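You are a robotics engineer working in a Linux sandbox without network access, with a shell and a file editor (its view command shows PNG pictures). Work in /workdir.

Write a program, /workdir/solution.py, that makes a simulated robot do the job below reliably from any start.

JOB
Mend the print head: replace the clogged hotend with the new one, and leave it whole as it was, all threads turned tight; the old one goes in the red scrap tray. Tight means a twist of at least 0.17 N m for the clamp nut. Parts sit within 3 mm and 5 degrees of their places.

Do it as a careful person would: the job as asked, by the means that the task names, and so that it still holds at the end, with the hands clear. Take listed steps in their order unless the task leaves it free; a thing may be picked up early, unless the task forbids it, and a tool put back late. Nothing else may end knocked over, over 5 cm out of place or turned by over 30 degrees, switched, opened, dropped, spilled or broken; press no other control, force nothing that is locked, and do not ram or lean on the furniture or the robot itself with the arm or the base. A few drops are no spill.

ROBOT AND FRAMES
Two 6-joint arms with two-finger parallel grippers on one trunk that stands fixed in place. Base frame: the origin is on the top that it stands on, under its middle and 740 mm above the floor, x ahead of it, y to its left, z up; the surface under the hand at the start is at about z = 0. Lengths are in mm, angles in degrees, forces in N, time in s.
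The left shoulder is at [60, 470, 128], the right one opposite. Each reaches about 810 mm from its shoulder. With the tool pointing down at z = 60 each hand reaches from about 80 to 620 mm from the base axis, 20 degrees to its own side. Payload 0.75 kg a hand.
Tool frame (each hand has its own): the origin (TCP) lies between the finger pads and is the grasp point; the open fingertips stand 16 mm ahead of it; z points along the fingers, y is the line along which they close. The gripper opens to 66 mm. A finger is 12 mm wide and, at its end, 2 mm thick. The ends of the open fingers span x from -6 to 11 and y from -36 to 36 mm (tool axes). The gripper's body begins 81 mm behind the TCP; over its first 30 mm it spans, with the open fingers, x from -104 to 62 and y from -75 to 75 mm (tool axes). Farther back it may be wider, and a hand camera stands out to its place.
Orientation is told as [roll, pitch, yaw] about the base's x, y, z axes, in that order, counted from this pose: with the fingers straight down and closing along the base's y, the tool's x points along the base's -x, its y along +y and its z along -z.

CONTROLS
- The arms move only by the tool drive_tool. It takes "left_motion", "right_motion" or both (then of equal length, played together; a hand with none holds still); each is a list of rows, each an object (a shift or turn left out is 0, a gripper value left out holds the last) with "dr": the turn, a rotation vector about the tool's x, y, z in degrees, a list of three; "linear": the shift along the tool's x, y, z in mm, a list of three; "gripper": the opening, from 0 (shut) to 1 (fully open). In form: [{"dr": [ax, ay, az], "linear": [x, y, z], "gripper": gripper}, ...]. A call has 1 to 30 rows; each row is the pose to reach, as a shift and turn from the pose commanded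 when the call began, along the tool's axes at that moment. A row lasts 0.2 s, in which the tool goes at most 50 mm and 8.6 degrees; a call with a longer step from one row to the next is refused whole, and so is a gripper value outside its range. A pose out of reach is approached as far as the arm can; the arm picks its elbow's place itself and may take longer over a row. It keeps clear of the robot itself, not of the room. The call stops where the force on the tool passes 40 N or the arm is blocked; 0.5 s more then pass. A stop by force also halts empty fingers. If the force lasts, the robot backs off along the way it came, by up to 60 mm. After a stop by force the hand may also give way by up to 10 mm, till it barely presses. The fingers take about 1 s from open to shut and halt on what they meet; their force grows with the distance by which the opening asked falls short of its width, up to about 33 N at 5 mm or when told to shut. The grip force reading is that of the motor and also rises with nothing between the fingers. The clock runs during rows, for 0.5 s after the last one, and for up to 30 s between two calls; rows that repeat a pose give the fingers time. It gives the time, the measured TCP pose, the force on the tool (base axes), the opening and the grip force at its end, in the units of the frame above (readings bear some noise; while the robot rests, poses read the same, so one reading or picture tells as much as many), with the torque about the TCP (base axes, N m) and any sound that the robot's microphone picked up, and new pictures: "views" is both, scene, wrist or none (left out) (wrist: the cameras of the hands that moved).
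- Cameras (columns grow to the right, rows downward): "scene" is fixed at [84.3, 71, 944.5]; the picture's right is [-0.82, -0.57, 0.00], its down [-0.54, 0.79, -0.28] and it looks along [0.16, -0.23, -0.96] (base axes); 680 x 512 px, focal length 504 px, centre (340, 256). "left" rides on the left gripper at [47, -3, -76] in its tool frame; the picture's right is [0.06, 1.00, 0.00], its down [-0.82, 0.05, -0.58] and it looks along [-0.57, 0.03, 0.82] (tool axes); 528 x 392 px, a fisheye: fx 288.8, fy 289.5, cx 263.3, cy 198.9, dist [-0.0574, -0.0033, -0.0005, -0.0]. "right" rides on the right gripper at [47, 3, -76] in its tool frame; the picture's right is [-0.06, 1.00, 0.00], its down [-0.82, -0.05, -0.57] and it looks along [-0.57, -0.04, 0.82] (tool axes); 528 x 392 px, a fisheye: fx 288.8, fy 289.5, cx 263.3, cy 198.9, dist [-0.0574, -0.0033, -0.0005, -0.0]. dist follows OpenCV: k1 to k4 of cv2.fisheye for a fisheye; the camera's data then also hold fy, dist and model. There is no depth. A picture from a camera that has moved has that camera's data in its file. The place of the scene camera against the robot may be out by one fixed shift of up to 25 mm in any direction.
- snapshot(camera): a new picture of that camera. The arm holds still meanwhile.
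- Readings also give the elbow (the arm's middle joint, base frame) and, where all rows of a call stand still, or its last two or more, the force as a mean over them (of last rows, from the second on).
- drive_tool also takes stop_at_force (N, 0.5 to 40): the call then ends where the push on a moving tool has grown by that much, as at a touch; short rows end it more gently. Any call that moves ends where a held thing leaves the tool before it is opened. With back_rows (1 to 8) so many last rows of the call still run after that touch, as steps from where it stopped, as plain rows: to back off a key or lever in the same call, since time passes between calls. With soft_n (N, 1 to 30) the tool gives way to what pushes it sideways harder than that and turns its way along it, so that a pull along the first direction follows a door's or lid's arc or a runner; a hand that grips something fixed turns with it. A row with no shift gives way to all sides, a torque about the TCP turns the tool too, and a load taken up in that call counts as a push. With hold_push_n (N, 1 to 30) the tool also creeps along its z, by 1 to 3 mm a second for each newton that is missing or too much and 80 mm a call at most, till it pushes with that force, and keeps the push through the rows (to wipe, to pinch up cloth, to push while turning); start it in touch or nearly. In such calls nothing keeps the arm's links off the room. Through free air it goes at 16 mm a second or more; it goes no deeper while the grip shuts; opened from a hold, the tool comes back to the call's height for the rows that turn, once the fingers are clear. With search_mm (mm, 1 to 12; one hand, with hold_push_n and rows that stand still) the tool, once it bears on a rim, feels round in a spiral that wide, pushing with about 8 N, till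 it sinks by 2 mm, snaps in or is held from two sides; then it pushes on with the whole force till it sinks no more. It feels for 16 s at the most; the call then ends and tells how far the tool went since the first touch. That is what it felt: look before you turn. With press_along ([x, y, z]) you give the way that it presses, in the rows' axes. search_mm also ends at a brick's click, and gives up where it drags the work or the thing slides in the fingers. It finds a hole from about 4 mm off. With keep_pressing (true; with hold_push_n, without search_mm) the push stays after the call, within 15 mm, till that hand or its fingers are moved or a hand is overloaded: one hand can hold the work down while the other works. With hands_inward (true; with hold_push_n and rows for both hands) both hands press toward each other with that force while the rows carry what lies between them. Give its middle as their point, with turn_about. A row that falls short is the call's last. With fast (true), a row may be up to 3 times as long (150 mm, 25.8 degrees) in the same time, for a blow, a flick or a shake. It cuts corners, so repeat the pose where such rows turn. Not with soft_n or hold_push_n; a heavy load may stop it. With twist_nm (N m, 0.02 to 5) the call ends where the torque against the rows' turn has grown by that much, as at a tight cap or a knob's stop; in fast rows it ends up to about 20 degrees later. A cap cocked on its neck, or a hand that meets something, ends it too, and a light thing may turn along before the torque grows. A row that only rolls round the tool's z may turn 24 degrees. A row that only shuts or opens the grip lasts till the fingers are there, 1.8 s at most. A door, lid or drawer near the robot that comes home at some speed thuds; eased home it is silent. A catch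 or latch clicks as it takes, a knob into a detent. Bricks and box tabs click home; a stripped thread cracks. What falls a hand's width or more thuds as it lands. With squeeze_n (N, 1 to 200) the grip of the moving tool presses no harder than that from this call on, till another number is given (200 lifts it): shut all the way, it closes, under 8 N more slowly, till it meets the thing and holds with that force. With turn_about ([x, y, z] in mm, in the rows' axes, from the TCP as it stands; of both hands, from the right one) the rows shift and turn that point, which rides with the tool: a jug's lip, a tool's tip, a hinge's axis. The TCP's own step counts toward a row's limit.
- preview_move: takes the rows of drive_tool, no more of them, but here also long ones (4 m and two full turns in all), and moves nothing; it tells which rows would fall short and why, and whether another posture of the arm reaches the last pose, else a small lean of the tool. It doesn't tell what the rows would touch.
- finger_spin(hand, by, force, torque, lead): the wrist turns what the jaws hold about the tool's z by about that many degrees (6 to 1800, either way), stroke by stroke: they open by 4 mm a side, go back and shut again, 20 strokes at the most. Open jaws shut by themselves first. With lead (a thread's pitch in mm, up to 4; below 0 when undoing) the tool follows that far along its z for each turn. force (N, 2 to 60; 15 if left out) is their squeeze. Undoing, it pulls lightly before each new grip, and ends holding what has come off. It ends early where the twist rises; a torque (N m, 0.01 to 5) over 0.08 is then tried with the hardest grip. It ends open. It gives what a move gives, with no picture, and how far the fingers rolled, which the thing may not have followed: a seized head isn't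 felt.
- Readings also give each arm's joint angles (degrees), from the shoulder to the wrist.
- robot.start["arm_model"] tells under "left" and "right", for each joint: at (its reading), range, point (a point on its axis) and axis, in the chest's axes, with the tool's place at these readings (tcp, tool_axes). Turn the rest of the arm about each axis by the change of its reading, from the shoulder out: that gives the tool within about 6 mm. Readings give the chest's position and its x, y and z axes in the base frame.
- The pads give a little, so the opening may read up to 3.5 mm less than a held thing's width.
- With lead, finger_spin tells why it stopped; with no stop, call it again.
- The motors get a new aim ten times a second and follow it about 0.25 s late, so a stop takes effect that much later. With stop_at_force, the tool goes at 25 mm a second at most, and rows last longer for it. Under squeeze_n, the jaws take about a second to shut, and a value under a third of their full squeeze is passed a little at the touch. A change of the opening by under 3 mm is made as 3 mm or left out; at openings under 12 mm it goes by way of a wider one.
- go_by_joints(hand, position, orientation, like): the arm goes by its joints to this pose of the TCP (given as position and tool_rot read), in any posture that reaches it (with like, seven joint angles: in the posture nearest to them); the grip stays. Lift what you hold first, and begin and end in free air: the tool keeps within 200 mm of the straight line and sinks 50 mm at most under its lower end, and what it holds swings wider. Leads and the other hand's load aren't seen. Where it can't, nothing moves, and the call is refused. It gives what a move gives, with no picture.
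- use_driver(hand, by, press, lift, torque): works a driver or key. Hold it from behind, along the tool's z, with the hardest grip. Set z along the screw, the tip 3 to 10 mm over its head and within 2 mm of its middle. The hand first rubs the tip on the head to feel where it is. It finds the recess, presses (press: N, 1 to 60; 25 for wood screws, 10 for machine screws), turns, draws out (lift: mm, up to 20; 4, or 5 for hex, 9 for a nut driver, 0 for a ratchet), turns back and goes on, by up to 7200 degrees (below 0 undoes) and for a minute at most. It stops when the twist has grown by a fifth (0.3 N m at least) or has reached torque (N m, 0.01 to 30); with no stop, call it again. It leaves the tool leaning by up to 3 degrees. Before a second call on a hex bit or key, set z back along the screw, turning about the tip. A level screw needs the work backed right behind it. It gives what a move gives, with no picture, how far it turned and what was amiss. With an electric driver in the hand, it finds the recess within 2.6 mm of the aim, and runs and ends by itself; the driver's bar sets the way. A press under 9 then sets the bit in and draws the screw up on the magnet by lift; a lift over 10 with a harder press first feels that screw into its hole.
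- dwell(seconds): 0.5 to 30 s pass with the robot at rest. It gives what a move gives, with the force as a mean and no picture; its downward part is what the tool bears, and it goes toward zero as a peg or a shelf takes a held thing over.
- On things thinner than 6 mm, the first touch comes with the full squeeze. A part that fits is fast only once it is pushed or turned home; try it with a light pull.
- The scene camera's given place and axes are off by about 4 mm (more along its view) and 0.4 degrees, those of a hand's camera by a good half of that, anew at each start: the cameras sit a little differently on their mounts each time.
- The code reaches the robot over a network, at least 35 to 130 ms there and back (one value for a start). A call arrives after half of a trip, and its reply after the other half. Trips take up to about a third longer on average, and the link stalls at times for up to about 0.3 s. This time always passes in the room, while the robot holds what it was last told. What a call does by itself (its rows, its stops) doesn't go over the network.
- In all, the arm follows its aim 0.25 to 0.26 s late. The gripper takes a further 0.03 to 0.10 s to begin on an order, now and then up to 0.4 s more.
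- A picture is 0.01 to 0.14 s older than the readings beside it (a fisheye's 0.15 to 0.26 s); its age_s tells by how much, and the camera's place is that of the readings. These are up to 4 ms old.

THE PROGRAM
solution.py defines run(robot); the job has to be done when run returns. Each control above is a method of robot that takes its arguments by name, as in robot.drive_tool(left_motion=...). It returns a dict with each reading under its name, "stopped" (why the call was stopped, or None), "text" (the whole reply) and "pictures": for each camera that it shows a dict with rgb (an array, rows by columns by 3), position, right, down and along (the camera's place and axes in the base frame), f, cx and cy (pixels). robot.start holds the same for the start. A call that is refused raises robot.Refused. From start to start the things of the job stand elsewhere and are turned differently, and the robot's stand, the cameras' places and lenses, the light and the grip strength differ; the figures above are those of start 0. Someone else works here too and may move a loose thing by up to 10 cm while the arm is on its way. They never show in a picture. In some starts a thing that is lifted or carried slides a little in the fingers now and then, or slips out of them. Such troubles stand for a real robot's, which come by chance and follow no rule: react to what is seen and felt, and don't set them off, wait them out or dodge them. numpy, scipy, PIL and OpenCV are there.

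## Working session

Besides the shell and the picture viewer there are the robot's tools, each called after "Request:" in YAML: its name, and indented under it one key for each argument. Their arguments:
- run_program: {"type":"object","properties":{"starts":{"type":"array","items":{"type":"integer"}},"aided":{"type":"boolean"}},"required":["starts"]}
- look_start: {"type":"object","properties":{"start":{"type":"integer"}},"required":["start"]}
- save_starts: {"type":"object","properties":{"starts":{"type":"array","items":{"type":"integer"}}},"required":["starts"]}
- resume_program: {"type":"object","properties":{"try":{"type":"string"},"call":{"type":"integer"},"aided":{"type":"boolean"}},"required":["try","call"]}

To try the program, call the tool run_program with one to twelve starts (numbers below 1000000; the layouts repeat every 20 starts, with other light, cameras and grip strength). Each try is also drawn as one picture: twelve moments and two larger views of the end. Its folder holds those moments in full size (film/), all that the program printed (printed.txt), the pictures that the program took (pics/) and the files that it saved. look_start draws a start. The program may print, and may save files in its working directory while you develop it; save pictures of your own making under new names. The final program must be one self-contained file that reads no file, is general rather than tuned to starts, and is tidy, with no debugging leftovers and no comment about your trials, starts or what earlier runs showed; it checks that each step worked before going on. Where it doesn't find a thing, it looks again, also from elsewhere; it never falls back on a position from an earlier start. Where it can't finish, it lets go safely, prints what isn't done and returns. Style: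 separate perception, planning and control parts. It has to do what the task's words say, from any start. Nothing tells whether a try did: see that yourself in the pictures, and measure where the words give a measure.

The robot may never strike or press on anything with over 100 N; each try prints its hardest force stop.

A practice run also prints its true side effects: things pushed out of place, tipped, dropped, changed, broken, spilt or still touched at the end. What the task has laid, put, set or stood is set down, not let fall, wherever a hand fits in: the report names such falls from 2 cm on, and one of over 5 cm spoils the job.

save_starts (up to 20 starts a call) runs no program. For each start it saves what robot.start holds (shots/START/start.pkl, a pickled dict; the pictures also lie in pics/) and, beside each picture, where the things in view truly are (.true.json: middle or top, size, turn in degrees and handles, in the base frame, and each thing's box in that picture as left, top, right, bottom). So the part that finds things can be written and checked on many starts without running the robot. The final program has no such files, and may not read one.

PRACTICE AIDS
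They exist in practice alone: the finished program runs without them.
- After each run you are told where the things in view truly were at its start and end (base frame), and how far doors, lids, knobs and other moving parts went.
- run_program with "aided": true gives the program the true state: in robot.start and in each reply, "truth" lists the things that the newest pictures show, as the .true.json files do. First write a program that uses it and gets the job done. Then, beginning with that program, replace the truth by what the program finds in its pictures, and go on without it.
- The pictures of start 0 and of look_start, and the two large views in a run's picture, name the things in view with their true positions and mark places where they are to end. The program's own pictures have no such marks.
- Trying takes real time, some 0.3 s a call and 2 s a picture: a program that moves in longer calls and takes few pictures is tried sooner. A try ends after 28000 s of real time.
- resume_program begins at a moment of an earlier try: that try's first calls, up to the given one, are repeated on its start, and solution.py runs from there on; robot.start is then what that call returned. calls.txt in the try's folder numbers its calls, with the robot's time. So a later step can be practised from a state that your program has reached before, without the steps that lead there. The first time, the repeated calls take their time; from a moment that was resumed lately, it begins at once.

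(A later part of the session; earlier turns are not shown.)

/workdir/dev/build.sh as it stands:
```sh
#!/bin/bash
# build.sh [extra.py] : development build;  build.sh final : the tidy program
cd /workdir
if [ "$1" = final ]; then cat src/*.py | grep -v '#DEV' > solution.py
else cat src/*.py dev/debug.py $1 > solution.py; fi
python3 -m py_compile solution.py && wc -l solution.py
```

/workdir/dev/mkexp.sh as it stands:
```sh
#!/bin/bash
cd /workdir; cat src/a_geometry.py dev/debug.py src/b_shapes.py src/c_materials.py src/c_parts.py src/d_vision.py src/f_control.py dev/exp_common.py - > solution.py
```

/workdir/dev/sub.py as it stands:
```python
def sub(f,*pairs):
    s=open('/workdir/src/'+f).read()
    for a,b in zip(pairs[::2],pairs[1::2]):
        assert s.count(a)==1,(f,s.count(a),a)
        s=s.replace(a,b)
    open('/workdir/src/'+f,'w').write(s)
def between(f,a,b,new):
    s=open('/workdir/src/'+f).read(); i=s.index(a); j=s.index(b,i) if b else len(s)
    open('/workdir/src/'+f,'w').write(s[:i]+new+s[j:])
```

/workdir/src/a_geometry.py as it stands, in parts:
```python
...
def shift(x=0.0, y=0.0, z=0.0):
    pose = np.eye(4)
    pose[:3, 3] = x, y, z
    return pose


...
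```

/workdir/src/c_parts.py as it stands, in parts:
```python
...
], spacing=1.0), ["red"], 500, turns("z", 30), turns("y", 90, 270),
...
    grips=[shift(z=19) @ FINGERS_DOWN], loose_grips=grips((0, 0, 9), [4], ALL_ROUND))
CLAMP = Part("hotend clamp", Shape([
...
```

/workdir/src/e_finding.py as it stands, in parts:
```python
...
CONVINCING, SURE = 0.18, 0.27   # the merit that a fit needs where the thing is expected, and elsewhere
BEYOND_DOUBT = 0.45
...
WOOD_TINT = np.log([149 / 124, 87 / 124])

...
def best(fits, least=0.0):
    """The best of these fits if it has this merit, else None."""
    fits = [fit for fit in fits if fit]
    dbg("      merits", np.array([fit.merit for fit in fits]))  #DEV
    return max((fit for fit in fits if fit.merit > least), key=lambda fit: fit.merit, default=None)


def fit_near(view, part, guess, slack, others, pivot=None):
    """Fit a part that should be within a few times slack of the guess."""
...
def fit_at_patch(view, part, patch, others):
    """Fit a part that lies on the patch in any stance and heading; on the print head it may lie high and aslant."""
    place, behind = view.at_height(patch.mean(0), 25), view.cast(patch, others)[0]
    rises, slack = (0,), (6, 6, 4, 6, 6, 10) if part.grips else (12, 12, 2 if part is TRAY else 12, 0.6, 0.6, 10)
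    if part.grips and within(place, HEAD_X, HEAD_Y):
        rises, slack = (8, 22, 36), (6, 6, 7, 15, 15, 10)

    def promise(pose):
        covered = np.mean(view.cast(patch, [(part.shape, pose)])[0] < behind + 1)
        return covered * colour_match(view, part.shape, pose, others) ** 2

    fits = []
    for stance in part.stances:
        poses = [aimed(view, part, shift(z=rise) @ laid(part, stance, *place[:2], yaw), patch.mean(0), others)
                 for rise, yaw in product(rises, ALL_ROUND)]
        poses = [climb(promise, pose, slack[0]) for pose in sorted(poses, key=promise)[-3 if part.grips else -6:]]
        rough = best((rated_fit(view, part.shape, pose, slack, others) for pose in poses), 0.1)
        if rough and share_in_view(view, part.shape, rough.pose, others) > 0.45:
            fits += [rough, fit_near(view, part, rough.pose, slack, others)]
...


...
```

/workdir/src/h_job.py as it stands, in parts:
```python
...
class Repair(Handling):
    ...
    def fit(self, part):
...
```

```bash
cd /workdir && cat src/g_control.py
```

```text
# =============================================================================
# Control: one soft arm
# =============================================================================

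PLAY = np.array([0.1, 0.18, 0.3, 0.15, 0.2, 0.05])       # degrees by which friction holds each joint back
PLAY_BY_REACH = np.array([0, 1.25e-3, 0, 0, 0, 0])       # and more for each mm that the arm reaches out
STIFFNESS = np.array([1.1, 5.0, 4.0, 0.65, 1.6, 0.12])   # N m for each degree that a joint trails
WRIST_FRICTION = 0.04                                    # N m that the wrist reads when it turns freely
BENT_ELBOW = 40.0                                        # degrees from which the hand can rise straight up
DRAWN_IN = np.array([0, -0.8, 1, 0, -0.2, 0])            # how the joints turn to bring a stretched arm up and back
FINGERTIPS = (3.0, 0.0, 13.0)


class Arm:
    """Moves one hand to true poses in the work frame.

    Each joint trails its command by a sag, which is learnt on the way (lag), and by its friction,
    which turns with the direction of travel (PLAY). Both are added to the commands.
    """

    def __init__(self, robot, side):
        self.robot, self.side = robot, side
        self.model = ArmModel(robot.start, side)
        self.chain = self.model.chain
        self.sounds = []
        self._read(robot.start)
        self.command, self.lag = self.joints.copy(), np.zeros(6)

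    def _read(self, reply):
        self.reply = reply  #DEV
        told = shift(*reply[self.side + "_position"])
        told[:3, :3] = Rotation.from_euler("xyz", reply[self.side + "_tool_rot"], degrees=True).as_matrix()
        coarse = np.array(reply[self.side + "_joint angles"])[JOINTS]
        fine = self.chain.joints(told @ FINGERS_DOWN, coarse)
        self.joints = coarse if fine is None else fine
        self.opening = reply[self.side + "_gripper_width"]
        self.force = np.array(reply[self.side + "_contact_force"])
        self.torque = np.array(reply[self.side + "_wrist_torque"])
        if reply.get("heard"):
            self.sounds.append(reply["heard"])

    @property
    def pose(self):
        return self.model.pose(self.joints)

    def height_over(self, pose):
        return carry(self.pose, FINGERTIPS)[2] - carry(pose, FINGERTIPS)[2]

    def drive(self, commands, opening=None, free=True, **options):
        """Play joint commands as rows, or till a twist stops them; free says that the hand should touch nothing."""
        rows = [self.command]
        for command in commands:
            distance, angle = gap(self.chain.pose(rows[-1]), self.chain.pose(command))
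            count = int(max(distance / 45, angle / (23 if options.get("fast") else 8.2))) + 1
            rows += list(np.linspace(rows[-1], command, count + 1)[1:])
        size = 7 if options.get("fast") else 20
        for first in range(1, len(rows), size):
            batch = rows[first:first + size]
            origin = inverse(self.chain.pose(self.command))
            steps = [to_vector(origin @ self.chain.pose(command)).tolist() for command in batch]
            motion = [{"linear": step[:3], "dr": step[3:]} for step in steps]
            if opening is not None:
                motion[0]["gripper"] = float(np.clip(opening / 66, 0, 1))
            reply = self.robot.drive_tool(**{self.side + "_motion": motion}, **options)
            self._read(reply)
            trace("drive", side=self.side, cmd=batch[-1], q=self.joints, pose=self.pose, reply=reply)  #DEV
            if reply.get("heard") or reply["stopped"]: dbg("!!", reply["time"], reply.get("heard"), reply["stopped"])  #DEV
            if any("out of reach" in key for key in reply):
                self.command = self.joints + self.lag
                raise Setback(f"the {self.side} arm fell short")
            if reply["stopped"]:
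                self.command = self.joints.copy()
                if "twist_nm" in options and norm(self.force) < 30:
                    return
                raise Setback(f"the {self.side} arm was stopped: {reply['stopped']}")
            self.command = batch[-1]
            if free and self.force[2] > 10:
                self.relax()
                raise Setback(f"the {self.side} hand met something")

    def follow(self, path, free=True):
        """Drive through these joint angles, and learn the lag from where the joints end."""
        play = PLAY + PLAY_BY_REACH * norm(self.chain.pose(self.joints)[:2, 3] - self.chain.points[0, :2])
        before, drag, commands = self.joints, 0.0, []
        for joints, change in zip(path, np.diff([before, *path], axis=0)):
            slowness = np.clip(1.4 - 0.6 * np.abs(change), 0, 1)
            drag = np.where(change == 0, drag, play * slowness * np.clip(change / 0.03, -1, 1))
            commands.append(joints + self.lag + drag)
        self.drive(commands, free=free)
        if free or abs(self.force[2]) < 3:
            lead = self.command - self.joints
            self.lag = self.lag + np.where(np.abs(self.joints - before) > 0.12, 0.5 * (path[-1] - self.joints), 0)
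            self.lag = np.clip(self.lag, lead - 1.2 * play, lead + 1.2 * play) if free else self.lag

    def _joints_for(self, pose):
        joints = self.model.joints(pose, self.joints)
        if joints is None:
            raise Setback(f"a pose is out of the {self.side} arm's reach")
        return joints

    def go(self, *poses, step=30.0, free=True):
        """Move straight from pose to pose, by step mm a row."""
        path = [self.joints]
        for pose in poses:
            line = self.model.line(path[-1], pose, step)
            if line is None:
                raise Setback(f"a pose is out of the {self.side} arm's reach")
            path += line + line[-1:]
        self.follow(path[1:], free)

    def _nudge(self, pose, point, across, height, angle, free=True):
        """One short step that brings the point toward its place in the pose, with as few joints as will do."""
        change, main = self._joints_for(pose) - self.joints, [0, 1, 4]
        if gap(pose, self.pose)[1] < angle and np.abs(change[2:4]).max() < angle:
            rates = np.array([carry(self.model.pose(self.joints + 0.1 * axis), point) - carry(self.pose, point)
                              for axis in np.eye(6)[main]]) / 0.1
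            fine = np.linalg.solve(rates.T, carry(pose, point) - carry(self.pose, point))
            change = np.zeros(6)
            change[main] = np.where(np.abs(fine) * norm(rates) > 0.6 * np.array([across, height, across]), fine, 0)
        else:
            change[np.abs(change) < [0.05, 0.08, 0.15, 0.15, 0.15, 0.2]] = 0
        self.follow([self.joints + (0.8 if free else 1.0) * change], free)

    def settle(self, pose, point=FINGERTIPS, across=0.4, height=0.7, angle=0.8, tries=10):
        """Nudge the joints till this point of the tool is where the pose has it."""
        for _ in range(tries):
            miss = difference(pose @ shift(*point), self.pose @ shift(*point))
            if norm(miss[:2]) < across and abs(miss[2]) < height and norm(miss[3:]) < angle:
                break
            self._nudge(pose, point, across, height, angle)
        dbg("   settle", _, difference(pose @ shift(*point), self.pose @ shift(*point)))  #DEV

    def lower(self, pose, beyond, point=FINGERTIPS):
        """Go straight down toward the pose, and at most so far beyond it, till something bears the hand."""
        aim, unloaded = self.height_over(pose), max(self.force[2], 0.0)
        while aim > -beyond and self.height_over(pose) - aim < 5 and self.force[2] < unloaded + 4.5:
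            aim = max(min(aim - 1.5, self.height_over(pose) - 2.5), -beyond)
            self._nudge(shift(z=aim) @ pose, point, across=0.6, height=0.0, angle=1.5, free=False)
            dbg("   lower", aim, difference(self.pose @ shift(*point), pose @ shift(*point)), self.force)  #DEV
        return self.height_over(pose)

    def push(self, pose, force, point=FINGERTIPS):
        """Keep over this pose, at the present height, and bear down with this force; below zero it pulls up."""
        joints = self._joints_for(shift(z=self.height_over(pose)) @ pose)
        tool, rates, _ = self.chain.solve(joints)
        load = np.array([0.0, 0.0, -force])
        torques = (np.degrees(rates[:3].T @ load) + rates[3:].T @ np.cross(tool[:3, :3] @ point, load)) / 1000
        command = joints + self.lag + torques / STIFFNESS
        self.drive([(self.command + command) / 2, command], free=False)
        dbg("   push", force, difference(self.pose @ shift(*point), pose @ shift(*point)), self.force)  #DEV

    def relax(self):
        """Stop bearing on anything, without moving."""
        self.drive([self.joints + self.lag] * 2, free=False)

    def set_fingers(self, opening):
        self.drive([self.command] * 2, opening, free=False)

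    def roll(self, wrist, rise=0.0, step=22.0, **options):
        """Turn the wrist alone to this angle, by step degrees a row, while the hand rises."""
        end = self.chain.joints(shift(z=rise) @ self.chain.pose(self.command), self.command)
        end[5] = wrist
        count = int(abs(wrist - self.command[5]) / step) + 1
        self.drive([*np.linspace(self.command, end, count + 1)[1:], end], free=False, fast=step > 8, **options)

    def twist(self, wrist, torque):
        """Turn the wrist on in short steps, at most to this angle, till it meets this torque; give the most it met."""
        readings = [0.0]
        while self.command[5] < wrist and np.mean(readings[-2:]) < torque:
            self.roll(self.command[5] + 2, step=8)
            readings.append(self.torque[2] - WRIST_FRICTION)
        dbg("   twist", self.command[5], self.joints[5], np.array(readings), self.force)  #DEV
        return np.convolve(readings, [0.5, 0.5]).max()


class Hand(Arm):
    """An arm with its camera and what it holds."""

    def __init__(self, robot, side, bench):
        super().__init__(robot, side)
        self.bench, self.outward = bench, 1 if side == "left" else -1
        self.mount = inverse(self.chain.pose(self.joints)) @ View(self._picture()).told
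        self.calibrated = self.resting = False
        self.balance = self.held = self.grip = None

    @property
    def load_pose(self):
        return self.pose @ inverse(self.grip)

    def _picture(self):
        reply = self.robot.snapshot(camera=self.side)
        self.shot = reply  #DEV
        return reply["pictures"][self.side]

    def travel(self, goal):
        """Go to the goal over whatever stands in the way."""
        points = hand_points(round(self.opening))
        if self.held:
            points = np.vstack([points, carry(inverse(self.grip), self.held.shape.skin)])
        route = plan_route(self.model, self.bench, self.joints, goal, points)
        self.resting = False
        self.go(*route)

    def rest(self):
        """Go up, and aside to where the arm hides nothing."""
        if not self.resting:
            shoulder = self.chain.points[0]
            goal = inverse(self.model.frame) @ shift(shoulder[0] + 200, shoulder[1], 230) @ FINGERS_DOWN
            if self.joints[2] < BENT_ELBOW:
                bend = (BENT_ELBOW + 5 - self.joints[2]) * DRAWN_IN
                self.follow(list(np.linspace(self.joints, self.joints + bend, 7)[1:]), free=False)
            self.go(at_level(self.pose, max(self.pose[2, 3], 105)), goal, step=45)
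            self.resting = True

    def arrive(self):
        """Come from the rest to the kit, and learn from the pictures how camera and hand truly stand."""
        self.travel(shift(-20, 50 * self.outward, 130) @ FINGERS_DOWN)
        self.look()
        for x, y in () if self.calibrated else ((15, 105), (50, 180), (20, 240)):
            self.go(shift(x, y * self.outward, 105) @ FINGERS_DOWN)
            views = {}
            for opening in (44, 66):
                self.set_fingers(opening)
                views[self.opening] = View(self._picture(), self.balance)
            mount = fit_mount(views, self.mount)
            if mount is not None:
                self.mount, self.calibrated = mount, True
                break
        self.set_fingers(66)
        for y, z in ((35, 110), (70, 150), (50, 105)):
            self.go(shift(-25, y * self.outward, z) @ FINGERS_DOWN)
            if self.look().sees_kit and self.calibrated:
                return
        self.calibrated = False
        raise Setback(f"the {self.side} camera does not make out the kit and its fingers")

    def look(self):
        """A view from the hand; where it shows the print head or the cradles, these set the hand's pose right."""
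        picture = self._picture()
        if not self.calibrated:
            self.balance = colour_balance(picture["rgb"])
        view = View(picture, self.balance)
        view.pose = self.pose @ self.mount
        view.mask_out(fingers(round(self.opening)), self.pose)
        others = self.bench.things(KIT)
        if self.held:
            others.append((self.held.shape, self.load_pose))
        landmarks = share_in_view(view, CARRIAGE, np.eye(4)) > 0.2 or share_in_view(view, CRADLES, np.eye(4), others) > 0.4
        fit = landmarks and fit_kit(view, self.pose, others)
        view.sees_kit = bool(fit)
        if fit:
            self.model.correct(self.joints, fit)
            view.pose = self.pose @ self.mount
            dbg("  look", self.side, len(PICS), "t", self.reply["time"], fit.merit, fit.support, fit.state)  #DEV
        else: dbg("  look", self.side, len(PICS), "t", self.reply["time"], "no kit")  #DEV
        keep_view(self, view)  #DEV
        return view

    def look_at_load(self):
        """Look, and see how the held part sits in the fingers."""
        view = self.look()
        self.check_hold()
        guess, pivot = self.load_pose, self.pose @ shift(*FINGERTIPS)
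        roll, spin = 8 if self.held in (OLD, NEW) else 0.7, 10 if self.held is NUT else 0.7
        fit, slid = (fit_near(view, self.held, guess, slack, self.bench.things(), pivot)
                     for slack in ((2, 0.3, 2, roll, 5, spin), (5, 1, 5, 10, 15, 12)))
        if slid and (not fit or slid.merit > 1.12 * fit.merit):
            dbg("  SLID", fit and fit.merit, slid.merit, slid.state)  #DEV
            fit = slid
        if not fit:
            raise Setback(f"the {self.held.name} is not made out between the fingers")
        self.grip = inverse(fit.pose) @ self.pose
        dbg("  load", fit.merit, fit.support, fit.state)  #DEV
        keep_fit(self.held, fit)  #DEV
        return view

    def close_on(self, part, pose):
        """Grip the part, which has this pose."""
        grip = inverse(pose) @ self.pose
        self.set_fingers(0 if part is NUT else width_in(part, grip) - 9)
        dbg("  closed", part.name, self.opening, width_in(part, grip))  #DEV
        if abs(self.opening + 1 - width_in(part, grip)) > 4:
            self.set_fingers(opening_for(part, grip))
            raise Setback(f"the fingers missed the {part.name}")
        self.held, self.grip, self.gripped = part, grip, self.opening
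        self.bench.take(part)

    def check_hold(self):
        if self.held and self.opening < self.gripped - 4:
            self.bench.lose(self.held, self.load_pose)
            part, self.held = self.held, None
            raise Setback(f"the {part.name} slipped out of the fingers")

    def lift(self, height):
        """Raise the held part straight up, and see how it is held."""
        start = self.pose
        for rise in np.arange(6, height, 8):
            self.go(shift(z=rise) @ start, step=4, free=False)
            dbg("   lift", rise, difference(self.pose, start), self.force)  #DEV
            if self.force[2] < -12:
                raise Setback(f"the {self.held.name} does not come free")
        self.go(shift(z=height) @ start, step=8)
        self.look_at_load()

    def let_go(self):
        self.relax()
        self.set_fingers(opening_for(self.held, self.grip))
        self.bench.poses[self.held], self.held = self.load_pose, None

    def withdraw(self):
        """Draw the open fingers back from what they held, to where the camera sees it."""
        back = self.pose @ shift(z=-18)
        self.go(back, step=10)
        self.travel(viewpoint(back @ shift(z=18)))
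```

```bash
cd /workdir && cat src/f_planning.py
```

```text
# =============================================================================
# Planning: reach, room, routes and grips
# =============================================================================

JOINTS = [0, 1, 3, 4, 5, 6]
STAND_OFF = shift(z=-26)


class Setback(Exception):
    """A step went wrong; it may be tried again."""


class Chain:
    """An arm's kinematics, in the base frame."""

    def __init__(self, start, side):
        model = start["arm_model"][side]
        chest = shift(*start["chest position"])
        chest[:3, :3] = np.array(start["chest axes"]).T
        self.zero = np.array(model["at"])[JOINTS]
        self.limits = np.array(model["range"])[JOINTS]
        self.points = carry(chest, model["point"])[JOINTS]
        self.axes = unit(np.array(model["axis"])[JOINTS] @ chest[:3, :3].T)
        tool = shift(*model["tcp"])
        tool[:3, :3] = Rotation.from_matrix(np.array(model["tool_axes"]).T).as_matrix()
        self.tool = chest @ tool

    def solve(self, joints):
        """The tool's pose, its rates per degree of each joint, and a point on each joint."""
        link, points, axes = np.eye(4), [], []
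        for point, axis, angle in zip(self.points, self.axes, joints - self.zero):
            points.append(carry(link, point))
            axes.append(link[:3, :3] @ axis)
            link = link @ shift(*point) @ turn(*(axis * angle)) @ shift(*-point)
        tool, points, axes = link @ self.tool, np.array(points), np.array(axes)
        return tool, np.vstack([np.radians(np.cross(axes, tool[:3, 3] - points)).T, axes.T]), points

    def pose(self, joints):
        return self.solve(joints)[0]

    def allows(self, joints, margin):
        return ((joints > self.limits[:, 0] + margin) & (joints < self.limits[:, 1] - margin)).all()

    def joints(self, pose, near):
        """The joint angles for a pose, nearest to the given ones; None where there are none."""
        joints = np.array(near, float)
        for _ in range(25):
            tool, rates, _ = self.solve(joints)
            miss = difference(pose, tool)
            if np.abs(miss).max() < 1e-3:
                return joints
            step = np.linalg.solve(rates.T @ rates + 1e-4 * np.eye(6), rates.T @ miss)
            joints += step * min(1.0, 25 / np.abs(step).max())
        return None


class ArmModel:
    """Where an arm truly is in the work frame.

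    Each joint's reading is off by a slowly changing angle, and the kit may be nudged on the table.
    A Kalman filter keeps track of both, from the hand's pictures of the kit.
    """

    def __init__(self, start, side):
        self.chain = Chain(start, side)
        self.surveyed = np.eye(4)
        self.errors = np.zeros(9)
        self.spread = np.diag(np.square([1.5, 1, 1, 2, 2, 2, 20, 20, 2]))
        self.corrected_at = self.chain.zero

    @property
    def frame(self):
        """The work frame in the base frame."""
        return shift(*self.errors[6:8]) @ self.surveyed @ turn(z=self.errors[8])

    def place_kit(self, frame):
        """Begin anew from a rough pose of the kit."""
        self.surveyed, self.errors[6:] = frame, 0
        self.spread[6:], self.spread[:, 6:] = 0, 0
        self.spread[6:, 6:] = np.diag(np.square([20, 20, 2]))

    def pose(self, joints):
        return inverse(self.frame) @ self.chain.pose(joints + self.errors[:6])

    def correct(self, joints, fit):
        """Take in a fit of the kit about the tool."""
        seen = inverse(fit.pose) @ self.pose(joints)
        axes = np.kron(np.eye(2), (self.frame @ seen)[:3, :3])
        noise = axes @ fit.spread @ axes.T + 0.05 ** 2 * np.eye(6)
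        travel = np.abs(joints - self.corrected_at) @ [1, 1, 1, 0.5, 0.5, 0.1]
        drift = np.array([1, 1, 1, 3, 3, 3]) * (1e-3 + 5e-4 * travel)
        nudge = np.array([1, 1, 0.1]) * (0.1 + max(0.0, norm(fit.state[:3]) - 1.5 - 0.05 * travel) ** 2)
        spread, before = self.spread + np.diag(np.r_[drift, nudge]), self.errors
        for _ in range(3):
            tool, rates, _ = self.chain.solve(joints + self.errors[:6])
            lever = np.radians(np.cross([0, 0, 1], tool[:3, 3] - self.frame[:3, 3]))
            rates = np.c_[rates, -np.eye(6)[:, :2], -np.r_[lever, 0, 0, 1]]
            gain = spread @ rates.T @ np.linalg.inv(rates @ spread @ rates.T + noise)
            self.errors = before + gain @ (difference(self.frame @ seen, tool) + rates @ (self.errors - before))
        self.spread, self.corrected_at = spread - gain @ rates @ spread, joints

    def joints(self, pose, near=None):
        """The joint readings at which the tool truly has this pose; None where there are none."""
        goal = self.frame @ pose
        if near is None:
            bearing = heading(goal[:3, 3] - self.chain.points[0]) * self.chain.axes[0, 2]
            near = np.array([bearing, 15.0, 90.0, 0.0, 75.0, 0.0])
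            tool, rates, _ = self.chain.solve(near)
            near[5] = difference(goal, tool)[5] * np.sign(rates[5, 5])
        joints = self.chain.joints(goal, near + self.errors[:6])
        if joints is not None and self.chain.allows(wrap(joints - self.errors[:6]), margin=(1, 1, 20, 1, 1, 1)):
            return wrap(joints - self.errors[:6])
        return None

    def is_easy(self, joints, spare=0.0):
        """Whether these joint angles keep off their limits, and the forearm off the camera's pole."""
        if joints is None or not self.chain.allows(joints, margin=(6, 6, 26 + spare, 6, 6, 8)):
            return False
        elbow, _, wrist = self.chain.solve(joints + self.errors[:6])[2][2:5]
        return norm(np.linspace(elbow, wrist, 20)[:, None] - np.linspace(*POLE, 40)).min() > 75 + spare

    def reaches(self, pose):
        return self.is_easy(self.joints(pose), spare=10.0)

    def line(self, start, goal, step):
        """Joint angles that take the TCP straight from these joint angles to the goal; None if it cannot."""
        begin = self.pose(start)
        distance, angle = gap(begin, goal)
        end = self.joints(goal, start if angle < 30 else None)
        if end is None:
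            return None
        count = int(max(distance / step, np.abs(end - start).max() / 7.5)) + 1
        path = []
        for share in np.arange(1, count + 1) / count:
            between = start + share * (end - start)
            pose = self.pose(between)
            pose[:3, 3] = begin[:3, 3] + share * (goal[:3, 3] - begin[:3, 3])
            path.append(self.joints(pose, between))
        return None if any(joints is None for joints in path) else path


def hand_points(opening):
    return np.vstack([fingers(opening).skin, GRIPPER_BODY.skin])


def clearance(points, things, enough=30.0):
    """The least distance from the points to the things; below zero where one is inside."""
    least = enough
    for shape, pose in things:
        local = carry(inverse(pose), points)
        local = local[local[:, 2] < shape.corners[:, 2].max() + least]
        for solid in shape.solids:
            near = local[norm(local - solid.middle) < solid.radius + max(least, 0)]
            if len(near):
                least = min(least, (near @ solid.normals.T - solid.offsets).max(1).min())
    return least


def obstacles(model, bench, *but):
    fixed = [(FIXTURES, np.eye(4)), (BEHIND_BOARD, np.eye(4)), (ROBOT_STAND, inverse(model.frame))]
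    return fixed + bench.helping_hand + bench.things(KIT, *but)


def plan_route(model, bench, joints, goal, points):
    """Poses that lead to the goal: straight up, across at the lowest clear level, straight down.

    points are those of the hand and its load, in the tool's frame.
    """
    start = model.pose(joints)
    things = obstacles(model, bench) + [(GROUND, np.eye(4))]
    detours = [[], [shift(x=-start[0, 3]) @ start, shift(x=-goal[0, 3]) @ goal]]
    for margin, detour, rise in product((11.0, 3.0), detours, (0, 6, 12, 18, 24, 32, 40, 50, 65, 85, 125)):
        level = min(start[2, 3], goal[2, 3]) + rise
        corners = [at_level(pose, max(pose[2, 3], level)) for pose in (start, *detour, goal)]
        path = [model.joints(corners[0], joints)]
        for corner in corners[1:]:
            if path[-1] is not None:
                path += model.line(path[-1], corner, 12) or [None]
        if path[-1] is None or not all(map(model.is_easy, path[3:-2])):
            continue
        if clearance(np.vstack([carry(model.pose(step), points) for step in path]), things, margin) >= margin:
            return corners + [goal]
    raise Setback("there is no clear way for the hand")


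@dataclass
class Move:
    """One hand takes a part from pose to target; an interim target is only a parking spot."""

    side: str
    part: Part
    pose: np.ndarray
    grip: np.ndarray
    target: np.ndarray
    interim: bool = False


def width_in(part, grip):
    return np.ptp(carry(inverse(grip), part.shape.corners)[:, 1])


def opening_for(part, grip):
    return min(66, round(width_in(part, grip)) + 11)


def viewpoint(tool):
    """Where the hand's camera sees well what this tool pose would grip."""
    return shift(z=42) @ tool @ shift(x=15)


def room_for_hand(model, bench, part, pose, grip):
    """How far the open hand keeps from other things in this grip; below zero where it cannot grip so."""
    tool = pose @ grip
    points = carry(tool, hand_points(opening_for(part, grip)))
    sunk = min(0.0, clearance(carry(pose, part.shape.corners), [(GROUND, np.eye(4))]))
    if clearance(points, [(GROUND, np.eye(4))]) - sunk < 0.3:
        return -1.0
    things = obstacles(model, bench, part)
    body = np.vstack([carry(stage, GRIPPER_BODY.skin) for stage in (viewpoint(tool), tool @ STAND_OFF)])
    room = min(clearance(points, things), clearance(body, things) - 4)
    return room if room < 0 or model.reaches(tool) and model.reaches(shift(z=15) @ viewpoint(tool)) else -1.0


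def slant(tool):
    return tilt_of(tool @ FINGERS_DOWN)


def plan_move(models, bench, part, choice, targets, spare=0.0):
    """The easiest way for one of the arms to take the part to one of the targets; None if there is none.

    The targets are all turned alike; spare is the room that the hand needs there. Shroud and clamp look
    the same when half turned, but are kept the same way round while there is any room to grip them so.
    """
    options = []
    for rank, grip in enumerate(choice):
        there = slant(targets[0] @ grip)
        for twin in part.twins if there < 48 else []:
            pose = bench.poses[part] @ twin
            here, askew = slant(pose @ grip), abs(90 - angle_between((pose @ grip)[:3, 1], (0, 0, 1)))
            if here < 48 and askew < 27:
                cost = here ** 2 + there ** 2 + askew ** 2 + gap(pose, targets[0])[1] + 600 * rank / len(choice)
                turned = part in (SHROUD, CLAMP) and twin is not part.twins[0]
                options += [(cost + 300 * (side == "left"), turned, side, pose, grip) for side in models]
    options.sort(key=lambda option: option[0])
    rooms = {}
    for may_turn, least, index in product((False, True), (4.0, 1.5, 0.0), range(len(options))):
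        _, turned, side, pose, grip = options[index]
        if turned != may_turn:
            continue
        if index not in rooms:
            rooms[index] = room_for_hand(models[side], bench, part, pose, grip)
        for target in targets if rooms[index] >= least else []:
            if room_for_hand(models[side], bench, part, target, grip) >= spare:
                return Move(side, part, pose, grip, target)
    return None


def free_spots(model, bench, part, stance, near):
    """Poses on the bare board that this arm reaches, the nearest first."""
    places = sorted(product(range(-40, 111, 10), range(-260, 261, 10)), key=lambda place: norm(np.subtract(place, near)))
    things = obstacles(model, bench, part)
    poses = (laid(part, stance, x, y) for x, y in places if abs(y) > 60)
    spots = (pose for pose in poses if clearance(carry(pose, part.shape.skin) * (1, 1, 0) + (0, 0, 12), things) > 16
             and model.reaches(viewpoint(shift(*pose[:3, 3]) @ part.grips[0])))
    return list(islice(spots, 80))


def plan_fitting(models, bench, part):
    """How the right hand takes the part straight to its seat."""
    return plan_move({"right": models["right"]}, bench, part, part.grips, [part.seat])


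def suits_seat(model, bench, part, grip):
    """Whether the part can be fitted in this grip; the nut has to sit on the wrist's axis."""
    if part is NUT:
        return slant(grip) < 4.5 and norm(carry(inverse(grip), (0, 0, 4))[:2]) < 2.2
    return room_for_hand(model, bench, part, part.seat, grip) > -0.5


def tipping_spots(models, bench, part, stance, spots):
    """Those spots where the part, in this stance, can be gripped for a quarter turn toward upright."""
    nearer = [other for other in part.stances if tilt_of(other) < tilt_of(stance) - 45]
    holds = [(model, twin, grip) for model, twin, grip in product(models.values(), part.twins, part.loose_grips)
             if slant(stance @ twin @ grip) < 46 and any(slant(other @ grip) < 46 for other in nearer)]
    return [spot for spot in spots
            if not nearer or any(room_for_hand(model, bench, part, spot @ twin, grip) > 10 for model, twin, grip in holds)]


def plan_parking(models, bench, part, choice):
    """How a hand stands the part on a free spot: upright if one grip allows it, else ready to be tipped further."""
    pose = bench.poses[part]
    stances = [turn(z=yaw) @ stance for stance in part.stances if tilt_of(stance) < tilt_of(pose) + 45
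               for yaw in (0, 45, -45, 90, -90, 135, -135, 180)]
    for stance in stances:
        spots = free_spots(models["right"], bench, part, stance, (0, 80 if pose[1, 3] > 45 else -80))
        spots = tipping_spots(models, bench, part, stance, spots)
        move = spots and plan_move(models, bench, part, choice, spots, spare=10.0)
        if move:
            return replace(move, interim=True)
    return None


def plan_unmounting(models, bench, part):
    return plan_parking({"right": models["right"]}, bench, part, part.grips)


def plan_relaying(models, bench, part):
    return plan_parking(models, bench, part, part.loose_grips)


def plan_removal(models, bench, part):
    return plan_unmounting(models, bench, part) or plan_relaying(models, bench, part)


def tray_spot(bench):
    """The old hotend's pose in the middle of the scrap tray."""
    x, y, z = bench.poses[TRAY][:3, 3]
    return shift(x, y, z + TRAY_FLOOR + 11)


def plan_scrapping(models, bench, part):
    return plan_move(models, bench, part, part.grips, [tray_spot(bench)])


def block_grip(roll):
    """The tool's pose round the seated hotend's block, where this stands out from under the shroud."""
    return NEW.seat @ grips((-27.3, 0, 0), [7], [28], [roll])[0]


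def tasks_left(bench):
    """What is still to do, in order, as (action, part)."""
    unfitted = [NEW, CLAMP, NUT, SHROUD]
    while unfitted and bench.whereabouts(unfitted[0]) == "head" and bench.is_home(unfitted[0]):
        unfitted.pop(0)
    in_the_way = [part for part in unfitted[1:] or unfitted if bench.whereabouts(part) == "head"]
    scrap = [] if bench.whereabouts(OLD) == "tray" else [("scrap", OLD)]
    build = [("fit", part) for part in unfitted] + ([] if bench.squared else [("square up", NEW)])
    return [("take off", part) for part in reversed(in_the_way)] + scrap + build
```

```bash
cd /workdir && cat > /tmp/e.py <<'EOF'
exec(open('/workdir/dev/sub.py').read())
sub('e_finding.py','''BEYOND_DOUBT = 0.45
''','''BEYOND_DOUBT = 0.45
LEAST_SUPPORT = 15              # edge points that a small part has to show where it was not expected
''','''            fits += [rough, fit_near(view, part, rough.pose, slack, others)]
    return best(fits)
''','''            fits += [rough, fit_near(view, part, rough.pose, slack, others)]
    return best(fit for fit in fits if fit and (fit.support > LEAST_SUPPORT or not part.grips))
''')
sub('c_parts.py','''    seat=shift(0, -18, 45), entry=7.5,
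''','''    seat=shift(0, -18, 45), entry=7.5, clarity=0.85,
''')
EOF
python3 /tmp/e.py; grep -n "LEAST_SUPPORT\|clarity" src/*.py; dev/build.sh && python3 dev/t_322.py; cat dev/t_scene.py; cat dev/lib.py
```

```text
src/c_parts.py:103:    clarity: float = 1.0               # how well it stands out in a picture
src/c_parts.py:139:    seat=shift(0, -18, 45), entry=7.5, clarity=0.85,
src/c_parts.py:155:              sight=180, clarity=0.78)
src/e_finding.py:12:LEAST_SUPPORT = 15              # edge points that a small part has to show where it was not expected
src/e_finding.py:101:    return best(fits, CONVINCING * part.clarity)
src/e_finding.py:162:    return best(fit for fit in fits if fit and (fit.support > LEAST_SUPPORT or not part.grips))
src/e_finding.py:172:    return best(fits, SURE * part.clarity)
2023 solution.py
133 [ -18.94 -187.78   20.  ] None
143 [ 39.32 -86.25  20.  ] (np.float64(0.3058107036871079), np.float64(58.46892870078804), array([ 40.98, -85.85,   8.94,   1.5 ,  -2.16, -64.84]))
exec(open('/workdir/dev/lib.py').read())
for n in range(20):
    st=pickle.load(open(f'shots/{n}/start.pkl','rb')); p=st['pictures']['scene']
    t=time.time(); bal=colour_balance(p['rgb']); v=View(p,bal); f=search(v,KIT,[]); B=Bench()
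    if not f: print(n,'no kit'); continue
    M={s:ArmModel(st,s) for s in ('right','left')}
    for m in M.values(): m.place_kit(shift(*ORIGIN[n]))
    v.pose=inverse(f.pose)@v.pose; s=f'{n} {bal} kit {f.merit:.2f} {f.pose[:2,3]-ORIGIN[n]} {turn_of(f.pose)}'
    g=search(v,NEW,B.things()); B.poses[NEW]=g.pose; B.poses[TRAY]=shift(-10,-190,9.3); s+=f' new {g.merit:.2f} {g.pose[:3,3].round()} {time.time()-t:.1f}s'; t=time.time()
    for part in (SHROUD,NUT,CLAMP):
        m=plan_parking({'right':M['right']},B,part,part.grips); B.poses[part]=m.target; s+=f' {m.target[:2,3]}'
    B.poses[OLD]=tray_spot(B); s+=f' {time.time()-t:.1f}s'; t=time.time()
    m=plan_fitting(M,B,NEW) or plan_parking(M,B,NEW,NEW.loose_grips)
    s+=f' | {m.side} {to_vector(m.pose@m.grip@FINGERS_DOWN).round()} {to_vector(m.target@m.grip@FINGERS_DOWN).round()}' if m else ' NO MOVE'
    print(s.replace('  ',' ').replace('  ',' '),'%.1fs'%(time.time()-t))
import glob as _g, pickle, sys, time, json
for _f in sorted(_g.glob('/workdir/src/*.py')): exec(compile(open(_f).read(),_f,'exec'))
sys.path.insert(0,'/workdir/dev')
from mont import mont
np.set_printoptions(precision=2,suppress=True,linewidth=220)
def trace(*a,**k): pass
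def dbg(*a): pass
def load(run):
    out=[]
    with open(f'/workdir/runs/{run}/trace.pkl','rb') as f:
        try:
            while True: out.append(pickle.load(f))
        except EOFError: return out
def draw(view,things,s=3,crop=None,gamma=.7,edges=True):
    im=(255*(np.clip(view.rgb[...,::-1],0,255)/255.)**gamma).astype(np.uint8)
    im=cv2.resize(im,None,fx=s,fy=s,interpolation=cv2.INTER_CUBIC)
    for i,(sh,po) in enumerate(things if edges else []):
        e=Edges(view,sh,po,things[:i]+things[i+1:],2)
        if not len(e.index): continue
        m,v=e.pulls(np.zeros(len(e.index)),1.5); v=v/np.maximum(e.weights,1e-6)
        for p,vv in zip(e.pixels,v):
            q=((p+.5)*s-.5).round().astype(int); im[q[1]:q[1]+1+(s>3),q[0]:q[0]+1+(s>3)]=(0,255,0) if vv>.25 else (255,0,255)
    if crop is not None:
        c,h=crop; h=np.broadcast_to(h,2); c=view.pixels(np.array(c,float)); im=cv2.getRectSubPix(im,(int(2*h[0]*s)|1,int(2*h[1]*s)|1),tuple(map(float,(c*s).round())))
    return im[::-1,::-1].copy()
def plot(series,out,cols=3,size=(400,300)):
    ims=[]
    for title,curves in series:
        im=np.full((size[1],size[0],3),255,np.uint8); al=np.vstack([np.c_[x,y] for x,y in curves]); lo,hi=al.min(0),al.max(0)
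        for k,(x,y) in enumerate(curves):
            p=((np.c_[x,y]-lo)/(hi-lo+1e-9)*[size[0]-20,-(size[1]-50)]+[10,size[1]-10]).astype(np.int32); c=[(200,0,0),(0,0,200),(0,150,0),(0,0,0)][k%4]
            cv2.polylines(im,[p],False,c,1,cv2.LINE_AA); [cv2.circle(im,tuple(map(int,q)),2,c,-1) for q in p]
        cv2.putText(im,f'{title} x {lo[0]:.2f}..{hi[0]:.2f} y {lo[1]:.2f}..{hi[1]:.2f}',(5,15),0,.45,(0,0,0),1,cv2.LINE_AA); ims.append(im)
    mont(ims,cols,out)
def views(run,*tags):
    out=[]
    for t in load(run):
        if t['kind']=='pic' and (t['tag'] in tags or not tags):
            v=View(t['pic'],t['bal']); v.pose=t['cam']; v.t=t; v.key=t['tag']
            if t.get('mount') is not None: v.mask_out(fingers(t['w']),v.pose@inverse(t['mount']))
            out.append(v)
    return out
def rect(v,axes,lo,hi,level,s=10,pose=np.eye(4),gamma=.6,grid=5):
    a,b=np.meshgrid(np.arange(lo[0],hi[0],1/s),np.arange(hi[1],lo[1],-1/s)); P=np.full(a.shape+(3,),float(level)); P[...,axes[0]]=a; P[...,axes[1]]=b
    im=v.colours(v.pixels(carry(pose,P))); im=(255*(np.clip(im[...,::-1],0,255)/255.)**gamma).astype(np.uint8).copy()
    for g in range(int(np.ceil(lo[0]/grid)*grid),int(hi[0]),grid):
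        cv2.putText(im,str(g),(int((g-lo[0])*s)-10,12),0,.4,(0,255,255))
        for h in range(int(np.ceil(lo[1]/grid)*grid),int(hi[1]),grid):
            cv2.circle(im,(int((g-lo[0])*s),int((hi[1]-h)*s)),1,(0,255,255),-1); cv2.putText(im,str(h),(0,int((hi[1]-h)*s)+4),0,.4,(0,255,255))
    return im
def fit_camera(view,shape,slack=(8,8,8,4,4,4),reaches=(24,12,6,3),pose=np.eye(4)):
    f=Fit([view],shape,pose,slack,reaches=reaches,pivot=view.pose)
    view.pose=pose@inverse(f.pose)@view.pose
    return f
def moved(solids,pose):
    out=[]
    for s in solids:
        n=len(s.corners)//2; c=carry(pose,s.corners); out.append(Solid(s.material,c[:n],c[n:],smooth=not s.sharp[-1],outlined=s.outlined))
    return out
_t=open('/workdir/dev/fitlib.py').read(); exec(_t[_t.index('def bundle'):])
ORIGIN={n:o for o,ns in {(290,-55):(0,1,2,8,10,11,12,17,18),(240,-105):(3,4,7,14,15,19),(240,-55):(5,),(190,-55):(6,13,16),(240,-5):(9,)}.items() for n in ns}
PARTS={p.name:p for p in (KIT,TRAY,SHROUD,NUT,CLAMP,OLD,NEW)}
import os
def runname(r): return sorted(os.listdir('/workdir/runs'))[-1] if r=='-' else r if '_' in r else [d for d in sorted(os.listdir('/workdir/runs')) if d.endswith('_start'+r)][-1]
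def pics(run):
    T=load(runname(run)); P=[t for t in T if t['kind']=='pic']
    for t in P:
        if t.get('held'): t['parts'][t['held'][0]]=t['held'][1]
        t['before']=dict(t['parts'])
    for t in T:
        if t['kind']=='fit': P[t['n']]['parts'][t['name']]=t['pose']
    return P
def view_of(t):
    v=View(t['pic'],t['bal']); v.pose=t['cam']; v.t=t
    if t.get('mount') is not None: v.tool=v.pose@inverse(t['mount']); v.mask_out(fingers(round(t['w'])),v.tool)
    return v
def things_of(t,*but): return [(PARTS[k].shape,T) for k,T in t['parts'].items() if PARTS[k] not in but]
def rawpic(path):
    p=json.load(open(path+'.json')); p['rgb']=cv2.imread(path+'.png')[...,::-1].copy(); return p
```

```bash
cd /workdir && dev/build.sh final && grep -n "dbg\|TILT\|trace(\|keep_\|save_state\|PICS\|open(\|pickle\|truth" solution.py; awk 'length>125{print FILENAME": "FNR": "length}' solution.py; python3 -m pyflakes solution.py 2>&1 | head; python3 - <<'EOF'
import ast,re,collections
src=open('/workdir/solution.py').read(); t=ast.parse(src)
names=collections.Counter(re.findall(r'[A-Za-z_]\w*',src))
defs=set()
for n in ast.walk(t):
    if isinstance(n,(ast.FunctionDef,ast.ClassDef)): defs.add(n.name)
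    if isinstance(n,ast.Name) and isinstance(n.ctx,ast.Store): defs.add(n.id)
    if isinstance(n,ast.Attribute) and isinstance(n.ctx,ast.Store): defs.add(n.attr)
    if isinstance(n,ast.alias): defs.add(n.asname or n.name)
    if isinstance(n,ast.arg): defs.add(n.arg)
print('once:',[d for d in defs if names[d]<2])
loads={n.attr for n in ast.walk(t) if isinstance(n,ast.Attribute) and isinstance(n.ctx,ast.Load)}
print('attrs never read:',{n.attr for n in ast.walk(t) if isinstance(n,ast.Attribute) and isinstance(n.ctx,ast.Store)}-loads)
import builtins
print('undefined:',{n.id for n in ast.walk(t) if isinstance(n,ast.Name) and isinstance(n.ctx,ast.Load)}-defs-set(dir(builtins)))
print(collections.Counter(min(len(l)//5*5,125) for l in src.split('\n') if len(l)>115))
EOF
grep -n "#" solution.py | grep -v "# ====" 
```

```text
1935 solution.py
python3.13: No module named pyflakes
once: []
attrs never read: {'misses', 'votes'}
undefined: {'setback'}
Counter({115: 16, 120: 7, 125: 1})
20:# Geometry: poses are 4 x 4 matrices, lengths in mm, angles in degrees
106:# Shapes: every thing is drawn as a few convex solids
205:# The things of the job
208:# Each material: its tint (see tint_of) under sheen and at its deepest, the spread about that
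209:# stretch of tints, and the least and the most of its brightest channel.
231:# The work frame rides on the kit: its origin lies on the table under the middle of the clamp,
232:# and its x runs along the hotend, toward the motor.
322:    colours: list                      # the material that it is spotted by, and those of its own that look like it
323:    patch: float                       # how many square mm of these show, roughly
324:    twins: list                        # the turns that leave it looking the same
325:    stances: list                      # the turns in which it can lie on a flat top
326:    seat: np.ndarray = None            # its pose in the print head
327:    entry: float = 0.0                 # how far over its seat it can first meet the head
328:    grips: list = None                 # the tool's poses on it that suit the print head, the best first
329:    loose_grips: list = None           # those that serve to move it or to turn it over
330:    slack: tuple = (4, 4, 3, 5, 5, 6)  # how far it may be from where it is expected, along and about its axes
331:    sight: float = np.inf              # from how far it can be told from other things
332:    clarity: float = 1.0               # how well it stands out in a picture
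388:# Perception: pictures, colours, and fitting shapes to edges
596:# Perception: finding the things
602:CONVINCING, SURE = 0.18, 0.27   # the merit that a fit needs where the thing is expected, and elsewhere
604:LEAST_SUPPORT = 15              # edge points that a small part has to show where it was not expected
889:# Planning: reach, room, routes and grips
1229:# Control: one soft arm
1232:PLAY = np.array([0.1, 0.18, 0.3, 0.15, 0.2, 0.05])       # degrees by which friction holds each joint back
1233:PLAY_BY_REACH = np.array([0, 1.25e-3, 0, 0, 0, 0])       # and more for each mm that the arm reaches out
1234:STIFFNESS = np.array([1.1, 5.0, 4.0, 0.65, 1.6, 0.12])   # N m for each degree that a joint trails
1235:WRIST_FRICTION = 0.04                                    # N m that the wrist reads when it turns freely
1236:BENT_ELBOW = 40.0                                        # degrees from which the hand can rise straight up
1237:DRAWN_IN = np.array([0, -0.8, 1, 0, -0.2, 0])            # how the joints turn to bring a stretched arm up and back
1529:# Control: finding, taking and putting things
1687:# Control: the repair
1690:WRIST_STROKE, BLOCK_STROKE = 165.0, 12.0            # degrees to either side
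1693:TIGHT, TIGHT_AIM = 0.20, 0.27                       # N m; the job asks for 0.17 at least
1694:SQUARE, SQUARE_AIM = 3.5, 2.5                       # degrees of the hotend's roll; the job allows 5
```

```bash
cd /workdir && for f in src/*.py; do grep -v '#DEV' $f | awk -v f=$f 'length>120{print f": "length": "$0}'; done; cat dev/sub.py; grep -n "misses\|\.votes" dev/*.py | head; grep -n "Refused" solution.py
```

```text
src/c_parts.py: 121:                   rod("steel", 8.12, (18, 22.17)), rod("steel", 6.1, (22.17, 28.43)), rod("steel", 8.12, (28.43, 32.1))],
src/c_parts.py: 125:     *[box("teal", (-34.1, -28.3), y, (15.3, top)) for y, top in (((-14, -11.3), 31), ((-11.3, 11.3), 20), ((11.3, 14), 31))],
src/c_parts.py: 121: NEW = Part("new hotend", hotend("blue", "brass"), ["blue"], 280, turns("x", 90), [turn(x=roll) for roll in (0, 25, -25)],
src/f_planning.py: 121:     places = sorted(product(range(-40, 111, 10), range(-260, 261, 10)), key=lambda place: norm(np.subtract(place, near)))
src/f_planning.py: 123:             if not nearer or any(room_for_hand(model, bench, part, spot @ twin, grip) > 10 for model, twin, grip in holds)]
src/g_control.py: 123:         landmarks = share_in_view(view, CARRIAGE, np.eye(4)) > 0.2 or share_in_view(view, CRADLES, np.eye(4), others) > 0.4
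src/h_job.py: 124:             if part is TRAY or self.bench.whereabouts(part) == "bench" or part not in (*self.bench.poses, *self.bench.lost):
src/h_job.py: 123:         places = [last - (10, 0), last + (-50, 25), last + (20, -25), *product((-200, -100, 0, 80), range(-300, 301, 150))]
def sub(f,*pairs):
    s=open('/workdir/src/'+f).read()
    for a,b in zip(pairs[::2],pairs[1::2]):
        assert s.count(a)==1,(f,s.count(a),a)
        s=s.replace(a,b)
    open('/workdir/src/'+f,'w').write(s)
def between(f,a,b,new):
    s=open('/workdir/src/'+f).read(); i=s.index(a); j=s.index(b,i) if b else len(s)
    open('/workdir/src/'+f,'w').write(s[:i]+new+s[j:])
dev/fitlib.py:48:            f=fit_camera(v,S[v.key],reaches=(3,)); sc.append(f.score); rms.append(np.sqrt((f.misses**2*f.votes).sum()/f.votes.sum()))
```

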